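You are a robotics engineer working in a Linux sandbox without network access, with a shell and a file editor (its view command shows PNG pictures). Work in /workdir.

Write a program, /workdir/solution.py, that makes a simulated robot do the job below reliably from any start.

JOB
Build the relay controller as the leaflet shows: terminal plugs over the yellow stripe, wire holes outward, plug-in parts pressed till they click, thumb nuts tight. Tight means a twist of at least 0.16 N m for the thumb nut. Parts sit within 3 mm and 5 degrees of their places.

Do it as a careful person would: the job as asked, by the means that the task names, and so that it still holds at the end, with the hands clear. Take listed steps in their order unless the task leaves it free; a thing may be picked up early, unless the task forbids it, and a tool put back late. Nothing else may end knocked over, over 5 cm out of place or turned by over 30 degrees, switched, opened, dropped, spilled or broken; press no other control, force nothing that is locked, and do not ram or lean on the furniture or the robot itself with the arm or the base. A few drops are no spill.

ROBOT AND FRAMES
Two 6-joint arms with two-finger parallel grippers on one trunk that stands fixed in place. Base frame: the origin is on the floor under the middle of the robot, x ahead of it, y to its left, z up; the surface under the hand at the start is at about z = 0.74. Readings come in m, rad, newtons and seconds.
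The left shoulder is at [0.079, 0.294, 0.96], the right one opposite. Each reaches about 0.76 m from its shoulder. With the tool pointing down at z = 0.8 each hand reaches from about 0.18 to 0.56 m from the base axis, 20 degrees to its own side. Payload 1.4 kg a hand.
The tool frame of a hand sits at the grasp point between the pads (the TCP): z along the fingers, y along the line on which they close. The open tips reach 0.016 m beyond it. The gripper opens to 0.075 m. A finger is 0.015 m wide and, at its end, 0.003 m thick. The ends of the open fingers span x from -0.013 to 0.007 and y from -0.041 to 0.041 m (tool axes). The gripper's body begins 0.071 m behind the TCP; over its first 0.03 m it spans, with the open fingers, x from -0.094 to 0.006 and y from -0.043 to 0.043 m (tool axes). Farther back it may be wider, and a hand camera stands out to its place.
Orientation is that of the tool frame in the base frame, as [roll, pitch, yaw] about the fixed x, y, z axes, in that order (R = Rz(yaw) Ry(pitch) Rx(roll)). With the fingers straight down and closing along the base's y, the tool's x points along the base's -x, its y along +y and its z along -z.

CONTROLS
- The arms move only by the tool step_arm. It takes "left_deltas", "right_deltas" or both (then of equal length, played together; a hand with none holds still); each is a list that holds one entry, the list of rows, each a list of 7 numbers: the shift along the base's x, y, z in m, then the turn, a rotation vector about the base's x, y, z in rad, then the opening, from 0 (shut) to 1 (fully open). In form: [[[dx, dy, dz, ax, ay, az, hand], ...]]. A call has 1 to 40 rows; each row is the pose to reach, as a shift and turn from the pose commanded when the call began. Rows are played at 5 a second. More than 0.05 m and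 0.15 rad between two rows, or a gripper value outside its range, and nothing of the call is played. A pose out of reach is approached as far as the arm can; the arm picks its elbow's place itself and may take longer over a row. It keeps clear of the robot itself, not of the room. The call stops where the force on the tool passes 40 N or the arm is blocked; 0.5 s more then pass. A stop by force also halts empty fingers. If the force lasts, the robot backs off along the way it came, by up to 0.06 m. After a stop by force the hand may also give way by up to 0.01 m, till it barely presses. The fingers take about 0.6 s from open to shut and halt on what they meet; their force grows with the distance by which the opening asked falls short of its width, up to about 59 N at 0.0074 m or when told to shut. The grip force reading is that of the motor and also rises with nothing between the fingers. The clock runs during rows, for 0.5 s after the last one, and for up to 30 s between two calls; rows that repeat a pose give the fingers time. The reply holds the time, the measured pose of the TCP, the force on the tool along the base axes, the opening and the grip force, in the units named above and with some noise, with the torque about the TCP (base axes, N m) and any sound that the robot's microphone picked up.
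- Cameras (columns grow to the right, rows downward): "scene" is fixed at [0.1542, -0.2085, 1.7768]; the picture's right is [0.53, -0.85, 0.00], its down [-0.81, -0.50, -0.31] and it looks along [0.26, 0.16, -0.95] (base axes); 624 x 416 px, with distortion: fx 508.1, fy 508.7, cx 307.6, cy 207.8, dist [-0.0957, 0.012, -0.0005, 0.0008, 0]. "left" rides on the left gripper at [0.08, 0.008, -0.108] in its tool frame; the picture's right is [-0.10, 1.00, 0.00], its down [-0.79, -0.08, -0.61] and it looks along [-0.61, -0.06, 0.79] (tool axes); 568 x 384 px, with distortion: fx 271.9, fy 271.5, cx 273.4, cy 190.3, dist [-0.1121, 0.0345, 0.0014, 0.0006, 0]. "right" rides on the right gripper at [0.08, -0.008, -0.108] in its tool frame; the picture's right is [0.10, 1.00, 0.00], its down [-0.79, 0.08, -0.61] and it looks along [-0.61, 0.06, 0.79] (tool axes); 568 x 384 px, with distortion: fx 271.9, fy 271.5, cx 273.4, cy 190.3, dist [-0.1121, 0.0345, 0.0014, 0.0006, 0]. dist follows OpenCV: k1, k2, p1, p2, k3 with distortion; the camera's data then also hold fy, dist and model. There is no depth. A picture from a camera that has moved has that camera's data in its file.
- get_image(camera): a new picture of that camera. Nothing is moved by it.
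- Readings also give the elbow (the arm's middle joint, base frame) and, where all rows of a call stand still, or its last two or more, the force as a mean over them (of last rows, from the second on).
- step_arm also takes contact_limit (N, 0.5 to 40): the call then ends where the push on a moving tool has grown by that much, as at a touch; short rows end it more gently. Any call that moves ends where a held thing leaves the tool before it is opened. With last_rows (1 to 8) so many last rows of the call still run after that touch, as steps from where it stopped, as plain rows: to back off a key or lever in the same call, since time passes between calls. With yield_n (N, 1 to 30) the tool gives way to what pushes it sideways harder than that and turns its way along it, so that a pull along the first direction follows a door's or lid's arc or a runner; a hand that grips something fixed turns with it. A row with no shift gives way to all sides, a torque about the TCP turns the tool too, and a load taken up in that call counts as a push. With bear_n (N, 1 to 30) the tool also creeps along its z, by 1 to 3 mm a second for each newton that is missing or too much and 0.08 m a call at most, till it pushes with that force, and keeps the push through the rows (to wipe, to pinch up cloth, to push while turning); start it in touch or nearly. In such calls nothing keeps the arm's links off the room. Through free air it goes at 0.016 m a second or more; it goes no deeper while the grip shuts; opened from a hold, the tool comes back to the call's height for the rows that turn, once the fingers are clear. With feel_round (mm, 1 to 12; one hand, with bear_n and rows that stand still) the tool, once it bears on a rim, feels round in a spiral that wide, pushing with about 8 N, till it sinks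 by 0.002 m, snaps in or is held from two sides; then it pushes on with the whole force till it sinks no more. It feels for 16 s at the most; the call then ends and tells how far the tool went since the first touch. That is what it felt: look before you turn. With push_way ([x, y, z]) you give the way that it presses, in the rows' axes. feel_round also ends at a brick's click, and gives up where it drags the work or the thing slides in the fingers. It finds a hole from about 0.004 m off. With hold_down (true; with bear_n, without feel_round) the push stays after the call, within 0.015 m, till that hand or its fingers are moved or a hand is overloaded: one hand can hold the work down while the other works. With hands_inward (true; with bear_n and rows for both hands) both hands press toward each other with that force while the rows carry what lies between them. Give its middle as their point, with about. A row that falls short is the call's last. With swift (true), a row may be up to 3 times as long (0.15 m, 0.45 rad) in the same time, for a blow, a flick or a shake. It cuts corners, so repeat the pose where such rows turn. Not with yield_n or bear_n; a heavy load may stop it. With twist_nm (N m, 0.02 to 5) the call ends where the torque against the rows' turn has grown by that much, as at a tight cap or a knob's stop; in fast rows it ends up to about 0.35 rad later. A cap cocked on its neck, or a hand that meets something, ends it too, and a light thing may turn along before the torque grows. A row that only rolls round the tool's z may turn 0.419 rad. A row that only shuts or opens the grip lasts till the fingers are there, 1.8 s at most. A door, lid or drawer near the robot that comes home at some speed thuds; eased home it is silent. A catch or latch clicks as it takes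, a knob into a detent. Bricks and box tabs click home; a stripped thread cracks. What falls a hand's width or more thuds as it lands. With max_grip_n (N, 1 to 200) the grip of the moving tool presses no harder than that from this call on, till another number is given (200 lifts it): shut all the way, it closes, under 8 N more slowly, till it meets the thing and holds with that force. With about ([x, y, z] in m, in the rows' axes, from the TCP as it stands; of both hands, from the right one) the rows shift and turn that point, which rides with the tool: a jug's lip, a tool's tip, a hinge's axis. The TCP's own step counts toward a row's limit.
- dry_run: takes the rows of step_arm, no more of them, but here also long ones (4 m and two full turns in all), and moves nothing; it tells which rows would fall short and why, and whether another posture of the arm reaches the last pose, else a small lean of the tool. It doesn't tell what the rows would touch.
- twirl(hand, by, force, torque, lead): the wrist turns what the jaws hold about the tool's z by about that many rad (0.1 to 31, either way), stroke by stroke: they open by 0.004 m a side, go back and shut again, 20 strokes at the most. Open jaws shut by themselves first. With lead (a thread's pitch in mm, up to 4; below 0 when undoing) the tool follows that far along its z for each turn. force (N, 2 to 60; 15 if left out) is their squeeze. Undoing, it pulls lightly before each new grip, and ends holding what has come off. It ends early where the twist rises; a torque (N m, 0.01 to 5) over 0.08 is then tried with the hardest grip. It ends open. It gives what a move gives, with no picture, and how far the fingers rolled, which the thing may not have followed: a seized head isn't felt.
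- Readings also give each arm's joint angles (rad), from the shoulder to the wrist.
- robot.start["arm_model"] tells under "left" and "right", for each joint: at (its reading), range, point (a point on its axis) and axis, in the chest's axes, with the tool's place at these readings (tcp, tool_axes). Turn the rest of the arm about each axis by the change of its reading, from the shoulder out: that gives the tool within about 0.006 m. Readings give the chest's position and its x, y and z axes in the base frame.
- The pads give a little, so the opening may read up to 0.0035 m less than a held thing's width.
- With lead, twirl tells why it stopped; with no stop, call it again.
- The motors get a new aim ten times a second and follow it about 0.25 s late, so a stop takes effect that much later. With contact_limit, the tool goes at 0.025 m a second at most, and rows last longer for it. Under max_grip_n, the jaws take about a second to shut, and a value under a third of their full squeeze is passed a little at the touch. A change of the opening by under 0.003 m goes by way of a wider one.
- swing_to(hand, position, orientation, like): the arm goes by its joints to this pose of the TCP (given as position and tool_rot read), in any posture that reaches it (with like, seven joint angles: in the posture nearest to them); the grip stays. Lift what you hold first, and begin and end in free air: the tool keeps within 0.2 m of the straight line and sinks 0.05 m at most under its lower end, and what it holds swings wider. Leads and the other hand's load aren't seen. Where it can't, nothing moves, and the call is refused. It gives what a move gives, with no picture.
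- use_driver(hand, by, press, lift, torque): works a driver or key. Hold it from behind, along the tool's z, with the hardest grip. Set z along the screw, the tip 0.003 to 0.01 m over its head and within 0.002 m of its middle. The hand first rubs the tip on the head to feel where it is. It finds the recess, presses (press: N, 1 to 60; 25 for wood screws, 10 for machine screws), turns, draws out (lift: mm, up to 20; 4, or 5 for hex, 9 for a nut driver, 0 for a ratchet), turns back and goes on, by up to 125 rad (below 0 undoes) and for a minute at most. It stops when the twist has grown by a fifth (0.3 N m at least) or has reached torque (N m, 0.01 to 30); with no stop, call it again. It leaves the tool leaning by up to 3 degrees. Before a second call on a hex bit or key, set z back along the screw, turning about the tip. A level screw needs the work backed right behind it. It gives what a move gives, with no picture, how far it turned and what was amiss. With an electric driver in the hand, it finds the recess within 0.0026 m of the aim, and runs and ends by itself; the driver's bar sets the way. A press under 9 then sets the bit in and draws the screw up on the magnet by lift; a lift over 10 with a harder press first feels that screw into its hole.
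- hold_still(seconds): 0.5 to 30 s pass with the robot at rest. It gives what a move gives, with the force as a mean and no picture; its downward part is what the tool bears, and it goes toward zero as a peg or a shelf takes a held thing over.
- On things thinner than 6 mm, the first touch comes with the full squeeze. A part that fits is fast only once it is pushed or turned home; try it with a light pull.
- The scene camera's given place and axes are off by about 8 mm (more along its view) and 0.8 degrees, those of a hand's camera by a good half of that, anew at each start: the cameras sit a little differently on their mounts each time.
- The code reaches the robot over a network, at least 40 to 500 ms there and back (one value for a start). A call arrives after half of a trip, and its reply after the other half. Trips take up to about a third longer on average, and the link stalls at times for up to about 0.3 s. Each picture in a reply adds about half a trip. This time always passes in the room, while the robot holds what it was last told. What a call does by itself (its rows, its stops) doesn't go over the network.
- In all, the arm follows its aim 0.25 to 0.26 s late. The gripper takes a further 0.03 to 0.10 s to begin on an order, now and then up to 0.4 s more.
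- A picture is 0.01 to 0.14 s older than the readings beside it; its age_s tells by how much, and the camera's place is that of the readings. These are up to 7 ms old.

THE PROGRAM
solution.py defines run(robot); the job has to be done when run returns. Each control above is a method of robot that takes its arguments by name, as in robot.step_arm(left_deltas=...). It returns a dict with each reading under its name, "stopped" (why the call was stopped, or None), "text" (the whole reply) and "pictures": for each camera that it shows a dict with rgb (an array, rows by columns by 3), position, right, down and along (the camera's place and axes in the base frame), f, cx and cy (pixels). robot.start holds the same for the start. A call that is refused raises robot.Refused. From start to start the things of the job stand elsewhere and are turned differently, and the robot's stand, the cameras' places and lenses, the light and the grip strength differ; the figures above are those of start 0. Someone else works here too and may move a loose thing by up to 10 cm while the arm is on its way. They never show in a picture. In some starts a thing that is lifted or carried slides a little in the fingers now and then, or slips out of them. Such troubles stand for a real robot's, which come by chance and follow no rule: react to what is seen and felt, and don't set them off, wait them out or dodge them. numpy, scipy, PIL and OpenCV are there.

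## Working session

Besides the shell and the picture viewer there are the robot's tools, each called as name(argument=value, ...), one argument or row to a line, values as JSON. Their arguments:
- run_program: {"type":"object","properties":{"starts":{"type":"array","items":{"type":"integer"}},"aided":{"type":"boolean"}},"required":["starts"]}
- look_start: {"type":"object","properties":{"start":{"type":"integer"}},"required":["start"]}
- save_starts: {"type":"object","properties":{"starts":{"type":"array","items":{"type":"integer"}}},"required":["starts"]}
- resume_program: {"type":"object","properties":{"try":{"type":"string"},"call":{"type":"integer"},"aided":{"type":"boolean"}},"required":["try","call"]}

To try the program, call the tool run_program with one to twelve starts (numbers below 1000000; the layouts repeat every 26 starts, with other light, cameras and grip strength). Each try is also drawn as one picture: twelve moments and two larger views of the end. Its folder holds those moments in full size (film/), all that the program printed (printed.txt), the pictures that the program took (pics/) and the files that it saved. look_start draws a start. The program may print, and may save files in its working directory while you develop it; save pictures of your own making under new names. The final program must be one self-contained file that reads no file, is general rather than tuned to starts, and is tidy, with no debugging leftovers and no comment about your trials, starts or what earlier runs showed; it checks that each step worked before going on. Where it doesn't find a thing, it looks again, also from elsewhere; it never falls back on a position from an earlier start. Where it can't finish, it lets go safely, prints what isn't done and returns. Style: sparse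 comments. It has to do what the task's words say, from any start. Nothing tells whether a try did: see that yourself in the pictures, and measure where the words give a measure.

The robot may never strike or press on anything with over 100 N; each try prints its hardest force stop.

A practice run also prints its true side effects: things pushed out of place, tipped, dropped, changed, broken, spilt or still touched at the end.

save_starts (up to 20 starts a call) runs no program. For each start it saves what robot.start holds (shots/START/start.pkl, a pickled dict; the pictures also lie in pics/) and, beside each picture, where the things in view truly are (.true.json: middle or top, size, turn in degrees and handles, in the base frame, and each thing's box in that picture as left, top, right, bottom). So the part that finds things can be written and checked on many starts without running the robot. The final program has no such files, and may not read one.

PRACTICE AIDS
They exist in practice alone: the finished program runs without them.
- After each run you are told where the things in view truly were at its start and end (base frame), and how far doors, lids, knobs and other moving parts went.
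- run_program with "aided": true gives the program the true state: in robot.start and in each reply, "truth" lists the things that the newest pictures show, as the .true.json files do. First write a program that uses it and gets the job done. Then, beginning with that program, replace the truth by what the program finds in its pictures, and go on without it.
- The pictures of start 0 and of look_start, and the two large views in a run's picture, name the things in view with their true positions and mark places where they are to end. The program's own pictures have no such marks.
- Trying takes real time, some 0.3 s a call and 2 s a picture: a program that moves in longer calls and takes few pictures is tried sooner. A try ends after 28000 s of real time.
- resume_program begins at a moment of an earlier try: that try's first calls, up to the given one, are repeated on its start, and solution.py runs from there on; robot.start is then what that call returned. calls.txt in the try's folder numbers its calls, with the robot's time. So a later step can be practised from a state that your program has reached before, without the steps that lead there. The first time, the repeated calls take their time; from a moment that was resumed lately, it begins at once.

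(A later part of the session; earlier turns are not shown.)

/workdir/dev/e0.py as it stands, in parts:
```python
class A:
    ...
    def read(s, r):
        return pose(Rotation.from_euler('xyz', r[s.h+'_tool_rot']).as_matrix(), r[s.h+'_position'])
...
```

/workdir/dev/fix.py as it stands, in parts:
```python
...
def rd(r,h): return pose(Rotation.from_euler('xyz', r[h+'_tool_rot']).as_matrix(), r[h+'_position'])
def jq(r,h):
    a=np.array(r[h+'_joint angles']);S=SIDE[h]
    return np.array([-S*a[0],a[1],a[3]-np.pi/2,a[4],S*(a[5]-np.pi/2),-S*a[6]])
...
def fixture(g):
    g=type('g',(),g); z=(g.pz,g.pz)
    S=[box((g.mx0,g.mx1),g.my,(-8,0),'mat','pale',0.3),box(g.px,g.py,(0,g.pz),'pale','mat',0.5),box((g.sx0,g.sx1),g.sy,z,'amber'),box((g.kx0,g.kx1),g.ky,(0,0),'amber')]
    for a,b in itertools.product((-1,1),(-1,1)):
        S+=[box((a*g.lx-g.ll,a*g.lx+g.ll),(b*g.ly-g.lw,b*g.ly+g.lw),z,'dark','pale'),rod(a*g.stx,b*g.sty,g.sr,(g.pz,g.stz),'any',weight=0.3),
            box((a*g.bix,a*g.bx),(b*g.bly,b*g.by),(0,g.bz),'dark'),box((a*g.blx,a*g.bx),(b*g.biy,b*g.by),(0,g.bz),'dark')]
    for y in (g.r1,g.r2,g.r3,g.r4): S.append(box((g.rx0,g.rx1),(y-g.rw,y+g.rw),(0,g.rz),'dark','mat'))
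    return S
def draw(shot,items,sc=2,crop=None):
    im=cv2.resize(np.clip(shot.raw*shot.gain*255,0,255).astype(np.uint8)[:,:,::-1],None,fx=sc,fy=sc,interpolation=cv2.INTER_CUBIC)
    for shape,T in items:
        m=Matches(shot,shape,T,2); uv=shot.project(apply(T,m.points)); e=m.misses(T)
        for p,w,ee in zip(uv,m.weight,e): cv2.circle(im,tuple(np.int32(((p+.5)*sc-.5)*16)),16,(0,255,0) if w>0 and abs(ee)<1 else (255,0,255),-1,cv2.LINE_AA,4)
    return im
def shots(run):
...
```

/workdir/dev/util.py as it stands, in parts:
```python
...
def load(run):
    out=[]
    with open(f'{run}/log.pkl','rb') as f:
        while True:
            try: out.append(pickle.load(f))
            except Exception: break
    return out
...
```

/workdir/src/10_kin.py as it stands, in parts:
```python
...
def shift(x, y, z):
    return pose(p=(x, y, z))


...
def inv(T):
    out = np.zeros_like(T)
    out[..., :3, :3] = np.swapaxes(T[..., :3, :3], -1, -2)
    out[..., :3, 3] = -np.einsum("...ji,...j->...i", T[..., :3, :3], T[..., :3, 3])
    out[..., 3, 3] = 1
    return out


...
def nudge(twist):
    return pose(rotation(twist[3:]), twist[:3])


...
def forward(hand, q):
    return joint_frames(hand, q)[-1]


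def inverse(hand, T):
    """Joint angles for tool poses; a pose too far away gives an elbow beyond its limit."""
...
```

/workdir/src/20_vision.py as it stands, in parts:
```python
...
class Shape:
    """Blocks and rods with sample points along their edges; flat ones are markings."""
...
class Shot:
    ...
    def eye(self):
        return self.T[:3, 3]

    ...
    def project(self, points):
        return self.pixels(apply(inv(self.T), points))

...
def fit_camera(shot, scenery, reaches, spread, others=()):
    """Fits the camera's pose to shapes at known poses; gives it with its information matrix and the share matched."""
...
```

run_program(
  starts=[0,26,52,104,1,6,7,18],
  aided=true,
)

```text
start 0: the program ran to its end; ended at 178 s after 140 calls; force stops 0; side effects: none; picture: runs/005_start0/film.png
truly, at the start (base frame, m): short spacer middle [0.463, -0.242, 0.754], turned 123.0 degrees; long spacer middle [0.238, -0.048, 0.759], turned -54.0 degrees; short spacer middle [0.499, -0.149, 0.754], turned -11.0 degrees; long spacer middle [0.442, -0.313, 0.767], turned -42.0 degrees; short spacer middle [0.539, -0.111, 0.754], turned 79.0 degrees; long spacer middle [0.243, -0.197, 0.759], turned -44.0 degrees; short spacer middle [0.565, -0.162, 0.746], turned -2.0 degrees; long spacer middle [0.608, -0.339, 0.759], turned -75.0 degrees; main board middle [0.381, 0.374, 0.761], turned 174.0 degrees; clear cover middle [0.332, -0.25, 0.767], turned -90.0 degrees; plug-in relay middle [0.677, 0.229, 0.755], turned 83.0 degrees; plug-in relay middle [0.457, 0.206, 0.763], turned -5.0 degrees; plug-in relay middle [0.574, 0.088, 0.75], turned 0.0 degrees; green terminal plug middle [0.484, 0.078, 0.758], turned -27.0 degrees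; orange terminal plug middle [0.533, -0.058, 0.758], turned -33.0 degrees; processor module middle [0.624, 0.273, 0.749], turned -14.0 degrees
truly, at the end (base frame, m): short spacer middle [0.463, -0.242, 0.754], turned 123.0 degrees; long spacer middle [0.238, -0.048, 0.759], turned -54.0 degrees; short spacer middle [0.499, -0.149, 0.754], turned -11.0 degrees; long spacer middle [0.442, -0.313, 0.767], turned -42.0 degrees; short spacer middle [0.539, -0.111, 0.754], turned 79.0 degrees; long spacer middle [0.243, -0.197, 0.759], turned -44.0 degrees; short spacer middle [0.565, -0.162, 0.746], turned -2.0 degrees; long spacer middle [0.608, -0.339, 0.759], turned -75.0 degrees; main board middle [0.381, 0.374, 0.761], turned 174.0 degrees; clear cover middle [0.332, -0.25, 0.767], turned -90.0 degrees; plug-in relay middle [0.677, 0.229, 0.755], turned 83.0 degrees; plug-in relay middle [0.457, 0.206, 0.763], turned -5.0 degrees; plug-in relay middle [0.574, 0.088, 0.75], turned 0.0 degrees; green terminal plug middle [0.484, 0.078, 0.758], turned -27.0 degrees; orange terminal plug middle [0.533, -0.058, 0.758], turned -33.0 degrees; processor module middle [0.624, 0.273, 0.749], turned -14.0 degrees
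wall start 11:35:01
('main board', False) [0.381 0.374 0.761] 8
('plug-in relay', False) [0.457 0.206 0.763] 6
('short spacer', False) [ 0.463 -0.242  0.754] 6
('long spacer', False) [ 0.442 -0.313  0.767] 8
('clear cover', False) [ 0.332 -0.25   0.767] 8
[0.44084611 0.00533996 0.88411898]
-0.24888295859206244 [0.43935224 0.00726455 0.98922156]
-0.20908292216799307 [0.43517579 0.02285125 0.98922156]
-0.2466654760661 [0.42055112 0.02967085 0.98922156]
[ 0.3808619  -0.05904866  0.88411898]
-0.03934632293054019 [ 0.3930008  -0.0424903   0.98922156]
-0.10506468660493073 [ 0.38882436 -0.02690359  0.98922156]
-0.03831911434476987 [ 0.37419968 -0.020084    0.98922156]
[0.3808619  0.05904866 0.88411898]
-0.03934632293054019 [0.3930008  0.0424903  0.98922156]
-0.10506468660493073 [0.38882436 0.02690359 0.98922156]
-0.03831911434476987 [0.37419968 0.020084   0.98922156]
[ 0.44084611 -0.00533996  0.88411898]
-0.24888295859206244 [ 0.43935224 -0.00726455  0.98922156]
-0.20908292216799307 [ 0.43517579 -0.02285125  0.98922156]
-0.2466654760661 [ 0.42055112 -0.02967085  0.98922156]
wall total 157 in calls 157 cpu 1

start 26: the program ran to its end; ended at 173 s after 218 calls; force stops 0; side effects: none; picture: runs/005_start26/film.png
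truly, at the start (base frame, m): short spacer middle [0.463, -0.242, 0.754], turned 123.0 degrees; long spacer middle [0.238, -0.048, 0.759], turned -54.0 degrees; short spacer middle [0.499, -0.149, 0.754], turned -11.0 degrees; long spacer middle [0.442, -0.313, 0.767], turned -42.0 degrees; short spacer middle [0.539, -0.111, 0.754], turned 79.0 degrees; long spacer middle [0.243, -0.197, 0.759], turned -44.0 degrees; short spacer middle [0.565, -0.162, 0.746], turned -2.0 degrees; long spacer middle [0.608, -0.339, 0.759], turned -75.0 degrees; main board middle [0.381, 0.374, 0.761], turned 174.0 degrees; clear cover middle [0.332, -0.25, 0.767], turned -90.0 degrees; plug-in relay middle [0.677, 0.229, 0.755], turned 83.0 degrees; plug-in relay middle [0.457, 0.206, 0.763], turned -5.0 degrees; plug-in relay middle [0.574, 0.088, 0.75], turned 0.0 degrees; green terminal plug middle [0.484, 0.078, 0.758], turned -27.0 degrees; orange terminal plug middle [0.533, -0.058, 0.758], turned -33.0 degrees; processor module middle [0.624, 0.273, 0.749], turned -14.0 degrees
truly, at the end (base frame, m): short spacer middle [0.463, -0.242, 0.754], turned 123.0 degrees; long spacer middle [0.238, -0.048, 0.759], turned -54.0 degrees; short spacer middle [0.499, -0.149, 0.754], turned -11.0 degrees; long spacer middle [0.442, -0.313, 0.767], turned -42.0 degrees; short spacer middle [0.539, -0.111, 0.754], turned 79.0 degrees; long spacer middle [0.243, -0.197, 0.759], turned -44.0 degrees; short spacer middle [0.565, -0.162, 0.746], turned -2.0 degrees; long spacer middle [0.608, -0.339, 0.759], turned -75.0 degrees; main board middle [0.381, 0.374, 0.761], turned 174.0 degrees; clear cover middle [0.332, -0.25, 0.767], turned -90.0 degrees; plug-in relay middle [0.677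, 0.229, 0.755], turned 83.0 degrees; plug-in relay middle [0.457, 0.206, 0.763], turned -5.0 degrees; plug-in relay middle [0.574, 0.088, 0.75], turned 0.0 degrees; orange terminal plug middle [0.533, -0.058, 0.758], turned -33.0 degrees; processor module middle [0.624, 0.273, 0.749], turned -14.0 degrees; thumb nut middle [0.56, 0.242, 0.749], turned -179.0 degrees
wall start 11:35:25
wall total 109 in calls 109 cpu 1

start 52: the program crashed; ended at 251 s after 171 calls; force stops 0; side effects: none; picture: runs/005_start52/film.png
truly, at the start (base frame, m): short spacer middle [0.463, -0.242, 0.754], turned 123.0 degrees; long spacer middle [0.238, -0.048, 0.759], turned -54.0 degrees; short spacer middle [0.499, -0.149, 0.754], turned -10.0 degrees; long spacer middle [0.442, -0.313, 0.767], turned -42.0 degrees; short spacer middle [0.539, -0.111, 0.754], turned 79.0 degrees; long spacer middle [0.243, -0.197, 0.759], turned -44.0 degrees; short spacer middle [0.565, -0.161, 0.746], turned -2.0 degrees; long spacer middle [0.608, -0.338, 0.759], turned -75.0 degrees; main board middle [0.381, 0.374, 0.761], turned 174.0 degrees; clear cover middle [0.332, -0.25, 0.767], turned -90.0 degrees; plug-in relay middle [0.677, 0.229, 0.755], turned 83.0 degrees; plug-in relay middle [0.457, 0.206, 0.763], turned -5.0 degrees; plug-in relay middle [0.574, 0.088, 0.75], turned 0.0 degrees; green terminal plug middle [0.484, 0.078, 0.758], turned -27.0 degrees; orange terminal plug middle [0.533, -0.058, 0.758], turned -33.0 degrees; processor module middle [0.624, 0.273, 0.749], turned -14.0 degrees
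truly, at the end (base frame, m): short spacer middle [0.463, -0.242, 0.754], turned 123.0 degrees; long spacer middle [0.238, -0.048, 0.759], turned -54.0 degrees; short spacer middle [0.499, -0.149, 0.754], turned -10.0 degrees; long spacer middle [0.442, -0.313, 0.767], turned -42.0 degrees; short spacer middle [0.539, -0.111, 0.754], turned 79.0 degrees; long spacer middle [0.243, -0.197, 0.759], turned -44.0 degrees; short spacer middle [0.565, -0.161, 0.746], turned -2.0 degrees; main board middle [0.381, 0.374, 0.761], turned 174.0 degrees; clear cover middle [0.332, -0.25, 0.767], turned -90.0 degrees; plug-in relay middle [0.677, 0.229, 0.755], turned 83.0 degrees; plug-in relay middle [0.457, 0.206, 0.763], turned -5.0 degrees; plug-in relay middle [0.574, 0.088, 0.75], turned 0.0 degrees; green terminal plug middle [0.484, 0.078, 0.758], turned -27.0 degrees; orange terminal plug middle [0.533, -0.058, 0.758], turned -33.0 degrees; processor module middle [0.624, 0.273, 0.749], turned -14.0 degrees; thumb nut middle [0.56, 0.242, 0.749], turned -179.0 degrees
wall start 11:35:30
wall total 197 in calls 197 cpu 1
Traceback (most recent call last):
  File "solution.py", line 292, in run
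    _run(r)
    ~~~~^^^
  File "solution.py", line 212, in run
    else: play(a, [q2+f*k for k in p])
          ~~~~^^^^^^^^^^^^^^^^^^^^^^^^
  File "solution.py", line 186, in play
    r = a.r.step_arm(**{a.h+'_deltas': [rows]}, **kw); a.cmd = Ts[-1]; a.r.note('cmd', (a.h, a.cmd)); return r
  File "solution.py", line 279, in call
    t = _tm.time(); r = fn(**kw); self.wall += _tm.time() - t; self.n += 1; self.last = r
                        ~~^^^^^^
Refused: row 1 steps farther than a row can; nothing moved

start 104: the program crashed; ended at 236 s after 175 calls; force stops 0; side effects: none; picture: runs/005_start104/film.png
truly, at the start (base frame, m): short spacer middle [0.463, -0.242, 0.754], turned 123.0 degrees; long spacer middle [0.238, -0.048, 0.759], turned -54.0 degrees; short spacer middle [0.499, -0.149, 0.754], turned -10.0 degrees; long spacer middle [0.442, -0.313, 0.767], turned -42.0 degrees; short spacer middle [0.539, -0.111, 0.754], turned 79.0 degrees; long spacer middle [0.243, -0.197, 0.759], turned -44.0 degrees; short spacer middle [0.565, -0.161, 0.746], turned -2.0 degrees; long spacer middle [0.608, -0.338, 0.759], turned -75.0 degrees; main board middle [0.381, 0.374, 0.761], turned 174.0 degrees; clear cover middle [0.332, -0.25, 0.767], turned -90.0 degrees; plug-in relay middle [0.677, 0.229, 0.755], turned 83.0 degrees; plug-in relay middle [0.457, 0.206, 0.763], turned -5.0 degrees; plug-in relay middle [0.574, 0.088, 0.75], turned 0.0 degrees; green terminal plug middle [0.484, 0.078, 0.758], turned -27.0 degrees; orange terminal plug middle [0.533, -0.058, 0.758], turned -33.0 degrees; processor module middle [0.624, 0.273, 0.749], turned -14.0 degrees
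truly, at the end (base frame, m): short spacer middle [0.463, -0.242, 0.754], turned 123.0 degrees; long spacer middle [0.238, -0.048, 0.759], turned -54.0 degrees; short spacer middle [0.499, -0.149, 0.754], turned -10.0 degrees; long spacer middle [0.442, -0.313, 0.767], turned -42.0 degrees; short spacer middle [0.539, -0.111, 0.754], turned 79.0 degrees; long spacer middle [0.243, -0.197, 0.759], turned -44.0 degrees; short spacer middle [0.565, -0.161, 0.746], turned -2.0 degrees; long spacer middle [0.608, -0.338, 0.759], turned -75.0 degrees; main board middle [0.381, 0.374, 0.761], turned 174.0 degrees; clear cover middle [0.332, -0.25, 0.767], turned -90.0 degrees; plug-in relay middle [0.677, 0.229, 0.755], turned 83.0 degrees; plug-in relay middle [0.457, 0.206, 0.763], turned -5.0 degrees; plug-in relay middle [0.574, 0.088, 0.75], turned 0.0 degrees; green terminal plug middle [0.484, 0.078, 0.758], turned -27.0 degrees; orange terminal plug middle [0.533, -0.058, 0.758], turned -33.0 degrees; processor module middle [0.624, 0.273, 0.749], turned -14.0 degrees
wall start 11:35:04
wall total 206 in calls 206 cpu 1
Traceback (most recent call last):
  File "solution.py", line 292, in run
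    _run(r)
    ~~~~^^^
  File "solution.py", line 212, in run
    else: play(a, [q2+f*k for k in p])
          ~~~~^^^^^^^^^^^^^^^^^^^^^^^^
  File "solution.py", line 186, in play
    r = a.r.step_arm(**{a.h+'_deltas': [rows]}, **kw); a.cmd = Ts[-1]; a.r.note('cmd', (a.h, a.cmd)); return r
  File "solution.py", line 279, in call
    t = _tm.time(); r = fn(**kw); self.wall += _tm.time() - t; self.n += 1; self.last = r
                        ~~^^^^^^
Refused: row 1 steps farther than a row can; nothing moved

start 1: the program ran to its end; ended at 174 s after 135 calls; force stops 0; side effects: none; picture: runs/005_start1/film.png
truly, at the start (base frame, m): short spacer middle [0.282, -0.05, 0.746], turned 100.0 degrees; long spacer middle [0.511, 0.107, 0.767], turned -16.0 degrees; short spacer middle [0.576, -0.108, 0.754], turned -71.0 degrees; long spacer middle [0.545, -0.036, 0.767], turned 160.0 degrees; short spacer middle [0.473, -0.355, 0.754], turned 47.0 degrees; long spacer middle [0.528, -0.199, 0.767], turned 115.0 degrees; short spacer middle [0.497, 0.0, 0.754], turned -103.0 degrees; long spacer middle [0.558, -0.402, 0.759], turned -130.0 degrees; main board middle [0.378, 0.345, 0.765], turned -90.0 degrees; clear cover middle [0.382, -0.25, 0.767], turned -90.0 degrees; plug-in relay middle [0.507, 0.202, 0.763], turned -5.0 degrees; plug-in relay middle [0.398, 0.143, 0.763], turned -94.0 degrees; plug-in relay middle [0.509, 0.266, 0.763], turned 169.0 degrees; green terminal plug middle [0.494, 0.4, 0.747], turned -167.0 degrees; orange terminal plug middle [0.621, 0.174, 0.747], turned -59.0 degrees; processor module middle [0.583, 0.366, 0.757], turned -50.0 degrees
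truly, at the end (base frame, m): long spacer middle [0.511, 0.107, 0.767], turned -16.0 degrees; short spacer middle [0.576, -0.108, 0.754], turned -71.0 degrees; long spacer middle [0.545, -0.036, 0.767], turned 160.0 degrees; short spacer middle [0.473, -0.355, 0.754], turned 47.0 degrees; long spacer middle [0.528, -0.199, 0.767], turned 115.0 degrees; short spacer middle [0.497, 0.0, 0.754], turned -103.0 degrees; long spacer middle [0.558, -0.402, 0.759], turned -130.0 degrees; main board middle [0.378, 0.345, 0.765], turned -90.0 degrees; clear cover middle [0.382, -0.25, 0.767], turned -90.0 degrees; plug-in relay middle [0.509, 0.266, 0.763], turned 169.0 degrees; green terminal plug middle [0.494, 0.4, 0.747], turned -167.0 degrees; orange terminal plug middle [0.621, 0.174, 0.747], turned -59.0 degrees; processor module middle [0.583, 0.366, 0.757], turned -50.0 degrees; thumb nut middle [0.618, 0.285, 0.751], turned 101.0 degrees; thumb nut middle [0.281, 0.18, 0.747], turned -138.0 degrees; thumb nut middle [0.595, -0.249, 0.755], turned 166.0 degrees
wall start 11:35:29
('main board', False) [0.378 0.345 0.765] 8
('plug-in relay', False) [0.507 0.202 0.763] 6
('green terminal plug', True) [0.494 0.4   0.747] 6
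('processor module', False) [0.583 0.366 0.757] 5
('short spacer', False) [ 0.473 -0.355  0.754] 6
('long spacer', False) [ 0.528 -0.199  0.767] 6
('clear cover', False) [ 0.382 -0.25   0.767] 8
wall total 152 in calls 152 cpu 1

start 6: the program ran to its end; ended at 201 s after 151 calls; force stops 0; side effects: none; picture: runs/005_start6/film.png
truly, at the start (base frame, m): short spacer middle [0.452, -0.286, 0.754], turned 40.0 degrees; long spacer middle [0.57, 0.224, 0.759], turned 20.0 degrees; short spacer middle [0.239, -0.165, 0.746], turned 90.0 degrees; long spacer middle [0.486, 0.0, 0.767], turned -112.0 degrees; short spacer middle [0.531, 0.01, 0.754], turned -47.0 degrees; long spacer middle [0.515, -0.305, 0.767], turned -147.0 degrees; short spacer middle [0.381, -0.323, 0.754], turned 104.0 degrees; long spacer middle [0.547, -0.094, 0.767], turned -151.0 degrees; main board middle [0.326, 0.387, 0.766], turned 4.0 degrees; clear cover middle [0.332, -0.2, 0.767], turned -90.0 degrees; plug-in relay middle [0.255, 0.243, 0.763], turned 147.0 degrees; plug-in relay middle [0.586, 0.328, 0.755], turned -112.0 degrees; plug-in relay middle [0.349, 0.223, 0.763], turned -83.0 degrees; green terminal plug middle [0.523, 0.28, 0.758], turned -64.0 degrees; orange terminal plug middle [0.571, 0.058, 0.747], turned -118.0 degrees; processor module middle [0.466, 0.439, 0.756], turned -131.0 degrees
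truly, at the end (base frame, m): short spacer middle [0.452, -0.286, 0.754], turned 40.0 degrees; short spacer middle [0.239, -0.165, 0.746], turned 90.0 degrees; short spacer middle [0.531, 0.01, 0.754], turned -47.0 degrees; long spacer middle [0.515, -0.305, 0.767], turned -147.0 degrees; short spacer middle [0.381, -0.323, 0.754], turned 104.0 degrees; long spacer middle [0.547, -0.094, 0.767], turned -151.0 degrees; main board middle [0.326, 0.387, 0.766], turned 4.0 degrees; clear cover middle [0.332, -0.2, 0.767], turned -90.0 degrees; plug-in relay middle [0.255, 0.243, 0.763], turned 147.0 degrees; plug-in relay middle [0.586, 0.328, 0.755], turned -112.0 degrees; orange terminal plug middle [0.571, 0.058, 0.747], turned -118.0 degrees; processor module middle [0.466, 0.439, 0.756], turned -131.0 degrees; thumb nut middle [0.454, -0.082, 0.755], turned -170.0 degrees; thumb nut middle [0.51, 0.36, 0.755], turned 170.0 degrees; thumb nut middle [0.476, -0.239, 0.755], turned -81.0 degrees
ght_tool_rot: [-3.135, -0.003, 2.84]
right_ft_force: [1.2, -0.4, -0.4]
right_moment: [-0.02, -0.02, -0.03]
right_grip_width: 0.075
right_finger_force: 0.1
right_joint angles: [-0.564, 0.105, 0.0, 1.721, 1.316, 1.578, -0.262]
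right_elbow: [0.1, -0.3251, 1.2231]
left joints allow a turn about the tool's z of: [4.363, 0.0]
chest position: [0.0, -0.0002, 0.9599]
chest axes: [[1.0, 0.0, 0.0], [0.0, 1.0, 0.0], [0.0, 0.0, 1.0]]
!! time: 96.9
left_position: [0.3576, 0.216, 0.8605]
left_tool_rot: [-2.953, -0.14, -1.236]
left_ft_force: [1.5, -1.3, 0.4]
left_moment: [0.01, 0.0, 0.0]
left_grip_width: 0.075
left_finger_force: 0.0
left_joint angles: [0.127, -0.003, 0.0, 2.384, 0.531, 1.532, 2.051]
left_elbow: [0.079, 0.2979, 1.224]
left hand out of reach, approached as far as the arm can: row 1 (row 1: joint 6 at its end (1 is at the shoulder); short by 0.004 m and 0.105 rad)
right_position: [0.2707, -0.4478, 0.9785]
right_tool_rot: [-3.135, -0.003, 2.84]
right_ft_force: [1.5, -0.9, 0.2]
right_moment: [-0.06, -0.03, -0.08]
right_grip_width: 0.075
right_finger_force: 0.0
right_joint angles: [-0.564, 0.105, 0.0, 1.723, 1.316, 1.578, -0.262]
right_elbow: [0.1, -0.3251, 1.2231]
left joints allow a turn about the tool's z of: [4.363, 0.0]
chest position: [0.0, -0.0002, 0.9599]
chest axes: [[1.0, 0.0, 0.0], [0.0, 1.0, 0.0], [0.0, 0.0, 1.0]]
('processor module', False) [0.466 0.439 0.756] 6
!! time: 119.9
left_position: [0.153, 0.3919, 0.9984]
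left_tool_rot: [-2.937, -0.147, -2.171]
left_ft_force: [0.0, -3.2, -3.2]
left_moment: [0.06, -0.08, 0.08]
left_grip_width: 0.075
left_finger_force: 0.0
left_joint angles: [-1.016, -0.246, 0.0, 2.018, 1.527, 1.374, -0.047]
left_elbow: [0.0367, 0.262, 1.2161]
left hand out of reach, approached as far as the arm can: row 10 (row 10: joint 4 at its end (1 is at the shoulder); short by 0.008 m and 0.052 rad)
right_position: [0.2705, -0.4476, 0.9787]
right_tool_rot: [-3.136, -0.003, 2.839]
right_ft_force: [1.4, -0.3, 0.7]
right_moment: [-0.03, 0.01, 0.0]
right_grip_width: 0.075
right_finger_force: 0.1
right_joint angles: [-0.564, 0.103, 0.0, 1.723, 1.316, 1.578, -0.262]
right_elbow: [0.1, -0.3251, 1.2231]
left joints allow a turn about the tool's z of: [0.524, -0.349]
chest position: [0.0, -0.0002, 0.9599]
chest axes: [[1.0, 0.0, 0.0], [0.0, 1.0, 0.0], [0.0, 0.0, 1.0]]
('short spacer', False) [ 0.452 -0.286  0.754] 8
('long spacer', False) [ 0.515 -0.305  0.767] 6
('thumb nut', False) [ 0.476 -0.239  0.755] 5
wall total 174 in calls 174 cpu 1

start 7: the program ran to its end; ended at 162 s after 144 calls; force stops 0; side effects: none; picture: runs/005_start7/film.png
truly, at the start (base frame, m): short spacer middle [0.573, -0.217, 0.746], turned -82.0 degrees; long spacer middle [0.236, -0.282, 0.759], turned -28.0 degrees; short spacer middle [0.232, -0.171, 0.746], turned -85.0 degrees; long spacer middle [0.54, -0.105, 0.767], turned 114.0 degrees; short spacer middle [0.544, -0.191, 0.754], turned -82.0 degrees; long spacer middle [0.447, -0.528, 0.767], turned -103.0 degrees; short spacer middle [0.47, -0.273, 0.754], turned -177.0 degrees; long spacer middle [0.461, -0.237, 0.767], turned 28.0 degrees; main board middle [0.295, 0.105, 0.769], turned -107.0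 degrees; clear cover middle [0.288, -0.458, 0.767], turned -84.0 degrees; plug-in relay middle [0.404, 0.264, 0.75], turned 24.0 degrees; plug-in relay middle [0.491, -0.049, 0.763], turned 161.0 degrees; plug-in relay middle [0.443, 0.213, 0.763], turned 177.0 degrees; green terminal plug middle [0.435, 0.126, 0.758], turned 108.0 degrees; processor module middle [0.469, 0.033, 0.757], turned -116.0 degrees; thumb nut middle [0.597, 0.079, 0.747], turned 105.0 degrees
truly, at the end (base frame, m): short spacer middle [0.573, -0.217, 0.746], turned -82.0 degrees; long spacer middle [0.236, -0.282, 0.759], turned -28.0 degrees; short spacer middle [0.232, -0.171, 0.746], turned -85.0 degrees; long spacer middle [0.54, -0.105, 0.767], turned 114.0 degrees; short spacer middle [0.544, -0.191, 0.754], turned -82.0 degrees; long spacer middle [0.447, -0.528, 0.767], turned -103.0 degrees; short spacer middle [0.47, -0.273, 0.754], turned -177.0 degrees; long spacer middle [0.461, -0.237, 0.767], turned 28.0 degrees; main board middle [0.295, 0.105, 0.769], turned -107.0 degrees; clear cover middle [0.288, -0.458, 0.767], turned -84.0 degrees; plug-in relay middle [0.404, 0.264, 0.75], turned 24.0 degrees; plug-in relay middle [0.491, -0.049, 0.763], turned 161.0 degrees; plug-in relay middle [0.443, 0.213, 0.763], turned 177.0 degrees; green terminal plug middle [0.435, 0.126, 0.758], turned 108.0 degrees; orange terminal plug middle [0.448, 0.157, 0.758], turned 153.0 degrees; processor module middle [0.469, 0.033, 0.757], turned -116.0 degrees
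sition: [0.1249, -0.5233, 0.9158]
right_tool_rot: [-3.047, -0.467, -2.025]
right_ft_force: [-2.1, 1.7, -1.7]
right_moment: [-0.07, -0.05, -0.07]
right_grip_width: 0.0749
right_finger_force: 0.0
right_joint angles: [-0.846, -0.511, 0.0, 2.627, 0.742, 1.96, -2.042]
right_elbow: [-0.0121, -0.2181, 1.19]
right hand out of reach, approached as far as the arm can: row 1 (row 1: joint 6 at its end (1 is at the shoulder); short by 0.009 m and 0.105 rad)
right joints allow a turn about the tool's z of: [4.538, 0.0]
chest position: [0.0001, 0.0, 0.9599]
chest axes: [[1.0, 0.0, 0.0], [0.0, 1.0, 0.0], [0.0, 0.0, 1.0]]
!! time: 158.5
left_position: [0.2718, 0.4512, 0.9783]
left_tool_rot: [3.136, 0.0, -2.836]
left_ft_force: [1.5, 0.3, 0.1]
left_moment: [0.05, 0.01, 0.01]
left_grip_width: 0.0749
left_finger_force: 0.1
left_joint angles: [-0.572, 0.113, 0.0, 1.712, 1.314, 1.576, -0.267]
left_elbow: [0.102, 0.3272, 1.222]
right_position: [0.1283, -0.5226, 0.9171]
right_tool_rot: [-3.052, -0.478, -2.002]
right_ft_force: [-0.8, -1.6, 0.2]
right_moment: [-0.01, -0.09, 0.01]
right_grip_width: 0.0749
right_finger_force: 0.0
right_joint angles: [-0.826, -0.513, 0.0, 2.627, 0.744, 1.97, -2.046]
right_elbow: [-0.0139, -0.219, 1.19]
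right hand out of reach, approached as far as the arm can: row 1 (row 1: joint 6 at its end (1 is at the shoulder); short by 0.003 m and 0.105 rad)
right joints allow a turn about the tool's z of: [4.538, 0.0]
chest position: [0.0001, 0.0, 0.9599]
chest axes: [[1.0, 0.0, 0.0], [0.0, 1.0, 0.0], [0.0, 0.0, 1.0]]
!! time: 161.8
left_position: [0.2718, 0.4512, 0.9783]
left_tool_rot: [3.136, 0.0, -2.836]
left_ft_force: [0.2, 0.4, 0.2]
left_moment: [0.03, 0.01, 0.03]
left_grip_width: 0.0749
left_finger_force: 0.2
left_joint angles: [-0.572, 0.113, 0.0, 1.712, 1.314, 1.574, -0.267]
left_elbow: [0.102, 0.3272, 1.222]
right_position: [0.1063, -0.5265, 1.0257]
right_tool_rot: [-3.052, -0.489, -3.011]
right_ft_force: [-2.0, 1.7, -2.6]
right_moment: [-0.03, 0.03, 0.08]
right_grip_width: 0.0749
right_finger_force: 0.0
right_joint angles: [-0.887, -0.019, 0.0, 1.829, 1.522, 2.032, -0.995]
right_elbow: [0.07, -0.3121, 1.224]
right hand out of reach, approached as far as the arm can: row 8 (row 8: joint 4 at its end (1 is at the shoulder); short by 0.007 m and 0.122 rad)
right joints allow a turn about the tool's z of: [2.269, -0.175]
chest position: [0.0001, 0.0, 0.9599]
chest axes: [[1.0, 0.0, 0.0], [0.0, 1.0, 0.0], [0.0, 0.0, 1.0]]
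wall total 155 in calls 155 cpu 1

start 18: the program ran to its end; ended at 169 s after 124 calls; force stops 0; side effects: none; picture: runs/005_start18/film.png
truly, at the start (base frame, m): short spacer middle [0.568, -0.262, 0.754], turned 161.0 degrees; long spacer middle [0.598, -0.328, 0.767], turned 6.0 degrees; short spacer middle [0.613, -0.012, 0.746], turned 119.0 degrees; long spacer middle [0.627, -0.166, 0.759], turned 112.0 degrees; short spacer middle [0.492, -0.05, 0.754], turned 27.0 degrees; long spacer middle [0.541, -0.212, 0.767], turned 123.0 degrees; short spacer middle [0.518, -0.149, 0.754], turned -173.0 degrees; long spacer middle [0.395, -0.416, 0.767], turned -152.0 degrees; main board middle [0.36, 0.196, 0.769], turned 11.0 degrees; clear cover middle [0.394, -0.286, 0.767], turned -105.0 degrees; plug-in relay middle [0.698, 0.202, 0.755], turned 68.0 degrees; plug-in relay middle [0.52, 0.091, 0.763], turned -23.0 degrees; plug-in relay middle [0.332, 0.085, 0.763], turned -156.0 degrees; green terminal plug middle [0.537, 0.158, 0.758], turned 21.0 degrees; orange terminal plug middle [0.625, 0.271, 0.752], turned -119.0 degrees; processor module middle [0.421, 0.323, 0.757], turned -34.0 degrees
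truly, at the end (base frame, m): short spacer middle [0.568, -0.262, 0.754], turned 161.0 degrees; long spacer middle [0.598, -0.328, 0.767], turned 6.0 degrees; short spacer middle [0.613, -0.012, 0.746], turned 119.0 degrees; long spacer middle [0.627, -0.166, 0.759], turned 112.0 degrees; short spacer middle [0.492, -0.05, 0.754], turned 27.0 degrees; long spacer middle [0.541, -0.212, 0.767], turned 123.0 degrees; short spacer middle [0.518, -0.149, 0.754], turned -173.0 degrees; long spacer middle [0.395, -0.416, 0.767], turned -152.0 degrees; main board middle [0.36, 0.196, 0.769], turned 11.0 degrees; clear cover middle [0.394, -0.286, 0.767], turned -105.0 degrees; plug-in relay middle [0.52, 0.091, 0.763], turned -23.0 degrees; plug-in relay middle [0.332, 0.085, 0.763], turned -156.0 degrees; green terminal plug middle [0.537, 0.158, 0.758], turned 21.0 degrees; orange terminal plug middle [0.625, 0.271, 0.752], turned -119.0 degrees; processor module middle [0.421, 0.323, 0.757], turned -34.0 degrees; thumb nut middle [0.547, 0.28, 0.755], turned 24.0 degrees
wall start 11:35:34
('main board', False) [0.36  0.196 0.769] 8
('green terminal plug', False) [0.537 0.158 0.758] 6
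('processor module', False) [0.421 0.323 0.757] 8
('short spacer', False) [ 0.568 -0.262  0.754] 5
('long spacer', False) [ 0.541 -0.212  0.767] 6
('clear cover', False) [ 0.394 -0.286  0.767] 8
wall total 145 in calls 145 cpu 1
```

```bash
cd /workdir; grep -a -m2 "out of reach" runs/005_start6/printed.txt runs/005_start7/printed.txt | cut -c1-250; cat > t2.py <<'EOF'
exec(open('dev/fix.py').read())
for st in (6,7):
  L=load(f'runs/005_start{st}'); shown=0
  for i,(n,kw,r) in enumerate(L):
    if n=='note' and kw=='cmd':
        h,T=r; rr=L[i-1][2]; e=inverse(h,T)-jq(rr,h)
        if abs(e).max()>0.04 and shown<2: shown+=1; print(st,i,h,'prev',pq,'\n  ',inverse(h,T),jq(rr,h),len(L[i-1][1][h+'_deltas'][0]),rr['stopped'])
        pq=inverse(h,T)
L=load('runs/005_start26'); out={}
for i,(n,kw,r) in enumerate(L):
    if n=='note' and kw=='tag':
        rr=L[i+1][2]; h,T=L[i+2][2]; out.setdefault(r,[]).append((inverse(h,T),(jq(rr,h)+inverse(h,rd(rr,h)))/2))
q0=out['still'][0][0]
print(np.round(1e3*(np.array(out['still'])[:,1]-q0)))
for j in range(6):
    a=np.array(out[f'ramp{j}'])-q0
    if j==0: print('cmd',' '.join('%3d'%round(1e3*x) for x in a[:,0,j]))
    print('j',j,' '.join('%3d'%round(1e3*x) for x in a[:,1,j]))
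F=Shape(fixture(G),5); TF=shift(.342,0,.748)
for st in (52,104):
  run=f'runs/005_start{st}'; L=load(run); S=shots(run); tags=[(L[i][2],L[i+1][2]) for i in range(len(L)-1) if L[i][:2]==('note','tag')]; out={}; corr=np.eye(4)
  for (tag,q),s in zip(tags,S):
    s.T=s.given@corr; T,info,share=fit_camera(s,[(F,TF)],(30,20,10,5,3,2,1.5),(0.02,0.1)); corr=inv(s.given)@T
    M=inv(S[0].tool)@S[0].given; h=s.hand
    out.setdefault(tag,[]).append(np.r_[(s.jq+inverse(h,s.tool))/2-q,(s.tool-forward(h,q))[:3,3],(T@inv(M)-forward(h,q))[:3,3]]*1e3)
  for tag,a in out.items(): print(st,tag,'mean',np.round(np.mean(a,0),1),'\n          sd',np.round(np.std(a,0),2))
EOF
python3 t2.py
```

```text
runs/005_start6/printed.txt:left hand out of reach, approached as far as the arm can: row 5 (row 5: the arm would meet the robot's body; short by 0.009 m and 0.157 rad)
runs/005_start6/printed.txt:left hand out of reach, approached as far as the arm can: row 12 (row 12: joint 4 at its end (1 is at the shoulder); short by 0.007 m and 0.052 rad)
runs/005_start7/printed.txt:right hand out of reach, approached as far as the arm can: row 4 (row 4: the arm would meet the robot's body; short by 0.007 m and 0.175 rad)
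runs/005_start7/printed.txt:right hand out of reach, approached as far as the arm can: row 5 (row 5: the arm would meet the robot's body; short by 0.009 m and 0.157 rad)
6 97 left prev [-0.486   0.4204  0.5465  0.9262  0.1365  0.387 ] 
   [-0.2844 -0.6116  1.3375  0.4085  0.     -0.    ] [-0.379  -0.145   0.9742  0.649   0.0642  0.182 ] 7 None
6 101 left prev [-0.2844 -0.6116  1.3375  0.4085  0.     -0.    ] 
   [-0.2844  0.0504  0.884   0.6365 -0.      0.    ] [-0.351   0.375   0.5252  0.995   0.0352  0.199 ] 4 None
7 146 right prev [ 0.0943  0.5264 -0.1737  1.2914  0.1586  1.1357] 
   [ 0.      0.9309 -0.7013  1.3412  0.     -0.    ] [ 0.007   0.902  -0.6578  1.319   0.0018  0.01  ] 8 None
7 177 right prev [-0.0341 -0.1597  1.0785  0.652  -0.      1.6094] 
   [ 0.4954 -0.2048  1.0908  0.7027 -0.3836  1.6187] [ 0.237  -0.176   1.0802  0.672  -0.1952  1.616 ] 5 None
[[ -3. -27.  13.  -2.  -1.   2.]
 [ -3. -27.  13.  -2.  -1.   2.]
 [ -3. -27.  14.  -3.  -1.   2.]
 [ -3. -27.  14.  -4.  -1.   2.]]
cmd   2   4   6   8  10  12  14  16  18  20  22  24  26  28  30  28  26  24  22  20  18  16  14  12  10   8   6   4   2   0  -2  -4  -6  -8 -10
j 0  -1  -1   1   2   4   9  11  13  13  14  18  21  21  23  24  24  23  23  20  20  20  18  18  17  16  12  11  11  11   8   5   4   0  -3  -4
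j 1  -5  -5  -6  -1  -1  -2  -2  -1   0   0  11  13  13  13  14  14  14  14  16  14  15  15  15  14  15  14  14  14  14  13  13   9   9   9  10
j 2  -3   3   4   4   5   7  14  15  22  21  21  22  24  30  39  38  37  37  37  36  36  30  30  30  26  21  19  12  12  10   9   8   7   7   0
j 3  -6  -6  -5  -4  -1   0   3   5   5  11  13  22  21  22  20  25  29  27  29  23  23  20  21  14  11  12  12  13  11  11   2   2   2   3   2
j 4   1   1   1   9   7   7   7   8  13  13  13  17  17  22  22  22  22  22  22  22  22  17  18  18  16  16  16  16  16   5   5   2   2   2   0
j 5   0   0   0   0   2   1   4   6   6   6   6  14  14  14  14  14  14  14  14  14  13  13  13  10  11  11  11   7   7   7   4   4   2   2  -5
52 none mean [ 1.4 -5.5  8.8 -2.2  1.  -0.5 -0.9  1.5  0.1 -1.2  4.2  4.8] 
          sd [ 4.61 14.39  9.4   6.25  6.02  4.47  1.73  1.83  3.6   1.87  2.26  3.6 ]
52 slow mean [  0.4  -7.6 -11.9  10.1  -0.5   1.4   1.5  -1.    5.7   1.1   2.   10.8] 
          sd [2.21 3.76 4.54 3.1  3.6  5.1  0.55 0.88 1.39 0.93 1.39 1.43]
52 d1 mean [ 1.1  3.9 -0.9  2.3  0.3  1.9 -0.2  0.8 -1.2 -0.4  3.6  3.5] 
          sd [2.03 4.07 4.23 1.93 1.34 1.47 0.84 0.93 1.03 0.91 1.27 1.05]
52 d2 mean [ 1.5  3.4  0.5  1.3  0.2  2.2 -0.2  1.  -1.2 -0.5  3.8  3.4] 
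          sd [2.42 2.71 4.05 2.12 1.   2.4  1.22 0.91 1.52 1.15 0.91 1.74]
52 d3 mean [ 1.1  1.7  1.8  1.9  0.7  1.6 -0.5  1.1 -0.8 -0.8  3.6  3.8] 
          sd [0.99 3.82 4.25 2.27 0.92 2.52 0.74 0.64 1.27 0.67 0.75 1.35]
52 side mean [ 1.7  0.8  7.8  2.5  2.4  2.  -1.8  2.7 -1.7 -2.6  4.5  2.9] 
          sd [1.64 2.55 3.29 2.56 1.94 2.79 0.76 0.65 0.76 0.85 0.62 0.77]
104 none mean [ 0.3  5.  -0.4 -0.9  2.6 -0.7 -0.4  0.4 -1.7 -9.   4.2  2.2] 
          sd [ 5.42 13.16  8.01  5.67  4.74  5.69  1.76  1.92  3.69  2.09  2.72  3.91]
104 slow mean [ -0.   -6.3 -11.7   8.1   2.1  -0.1   1.5   1.6   5.1  -7.5   5.2   9.3] 
          sd [2.72 4.63 3.08 3.1  5.15 4.46 1.   1.1  1.79 1.53 1.94 1.87]
104 d1 mean [ 0.6  3.2 -0.3 -0.2  0.6 -0.2 -0.3  0.2 -1.1 -9.1  4.   2.9] 
          sd [1.87 2.97 1.95 1.76 1.96 2.23 0.68 0.54 0.98 1.   0.9  1.05]
104 d2 mean [ 0.2  4.6 -0.3 -0.7  0.6  0.4 -0.3  0.1 -1.7 -9.   3.9  2.2] 
          sd [1.43 2.09 2.62 2.19 0.89 1.76 0.66 0.53 0.63 0.79 0.61 0.8 ]
104 d3 mean [ 0.3  2.9 -2.6  2.6 -0.2  0.2 -0.2 -0.  -0.4 -8.8  3.7  3.5] 
          sd [0.95 1.33 2.57 1.45 1.37 1.29 0.53 0.49 0.6  0.58 0.5  0.61]
104 side mean [ 1.8  3.2  4.6  2.1  2.   0.7 -2.4 -0.5 -2.  -9.8  2.3  2.2] 
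          sd [1.14 2.19 2.51 2.91 1.94 1.57 0.67 0.47 0.64 0.71 0.48 0.65]
104 side2 mean [  0.5  -4.7   4.9   5.1   0.5   3.6  -2.   -1.1   0.7 -10.2   1.3   4.9] 
          sd [0. 0. 0. 0. 0. 0. 0. 0. 0. 0. 0. 0.]
```

```bash
cd /workdir; cat >> dev/fix.py <<'EOF'
def things(run):
    L=load(run); S={s.file:s for s in shots(run)}; out={}
    for i,(n,kw,r) in enumerate(L):
        if n=='note' and kw=='thing': out.setdefault((r['name'],r['tilt']),(r,[]))[1].append(S[L[i+1][2]['file']])
    return out,list(S.values())
def tile(ims,cols):
    H=max(i.shape[0] for i in ims);W=max(i.shape[1] for i in ims); M=np.zeros(((len(ims)+cols-1)//cols*H,cols*W,3),np.uint8)
    for k,i in enumerate(ims): M[k//cols*H:k//cols*H+i.shape[0],k%cols*W:k%cols*W+i.shape[1]]=i
    return M
def crop(im,uv,r,sc=1):
    return cv2.getRectSubPix(im,(int(2*r*sc),int(2*r*sc)),(float(round(uv[0]*sc))-.5,float(round(uv[1]*sc))-.5))
EOF
cat > t2.py <<'EOF'
exec(open('dev/fix.py').read())
corr={'left':nudge(np.array([0.0107,0.001,-0.0,0.0058,-0.0179,-0.02])),'right':nudge(np.array([0.005,-0.005,0.006,-0.02,-0.04,0.03]))}
ims=[]
for st,keys in ((0,['plug-in relay','short spacer']),(1,['green terminal plug']),(7,['plug-in relay','green terminal plug','orange terminal plug']),(18,['processor module']),(6,['thumb nut'])):
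    Th,_=things(f'runs/005_start{st}'); print(st,list(Th))
    for (n,t),(r,S) in Th.items():
        if n in keys and not (st==7 and n=='plug-in relay' and t==0):
            for s in (S+S)[:8]:
                s.T=s.given@corr[s.hand]
                ims.append(crop(draw(s,[],2.4),s.project(np.array(r['centre'])),45,2.4))
cv2.imwrite('v/a.png',tile(ims,8))
EOF
python3 t2.py
```

```text
0 [('main board', 0), ('plug-in relay', 0), ('short spacer', 0), ('long spacer', 0), ('clear cover', 0)]
1 [('main board', 5), ('plug-in relay', 0), ('green terminal plug', 90), ('processor module', 0), ('short spacer', 0), ('long spacer', 0), ('clear cover', 0)]
7 [('plug-in relay', 90), ('plug-in relay', 0), ('orange terminal plug', 0), ('short spacer', 90), ('long spacer', 0), ('short spacer', 0), ('clear cover', 5)]
18 [('main board', 0), ('green terminal plug', 0), ('processor module', 0), ('short spacer', 0), ('long spacer', 0), ('clear cover', 0)]
6 [('long spacer', 0), ('main board', 5), ('plug-in relay', 0), ('green terminal plug', 0), ('processor module', 22), ('short spacer', 0), ('thumb nut', 0)]
```

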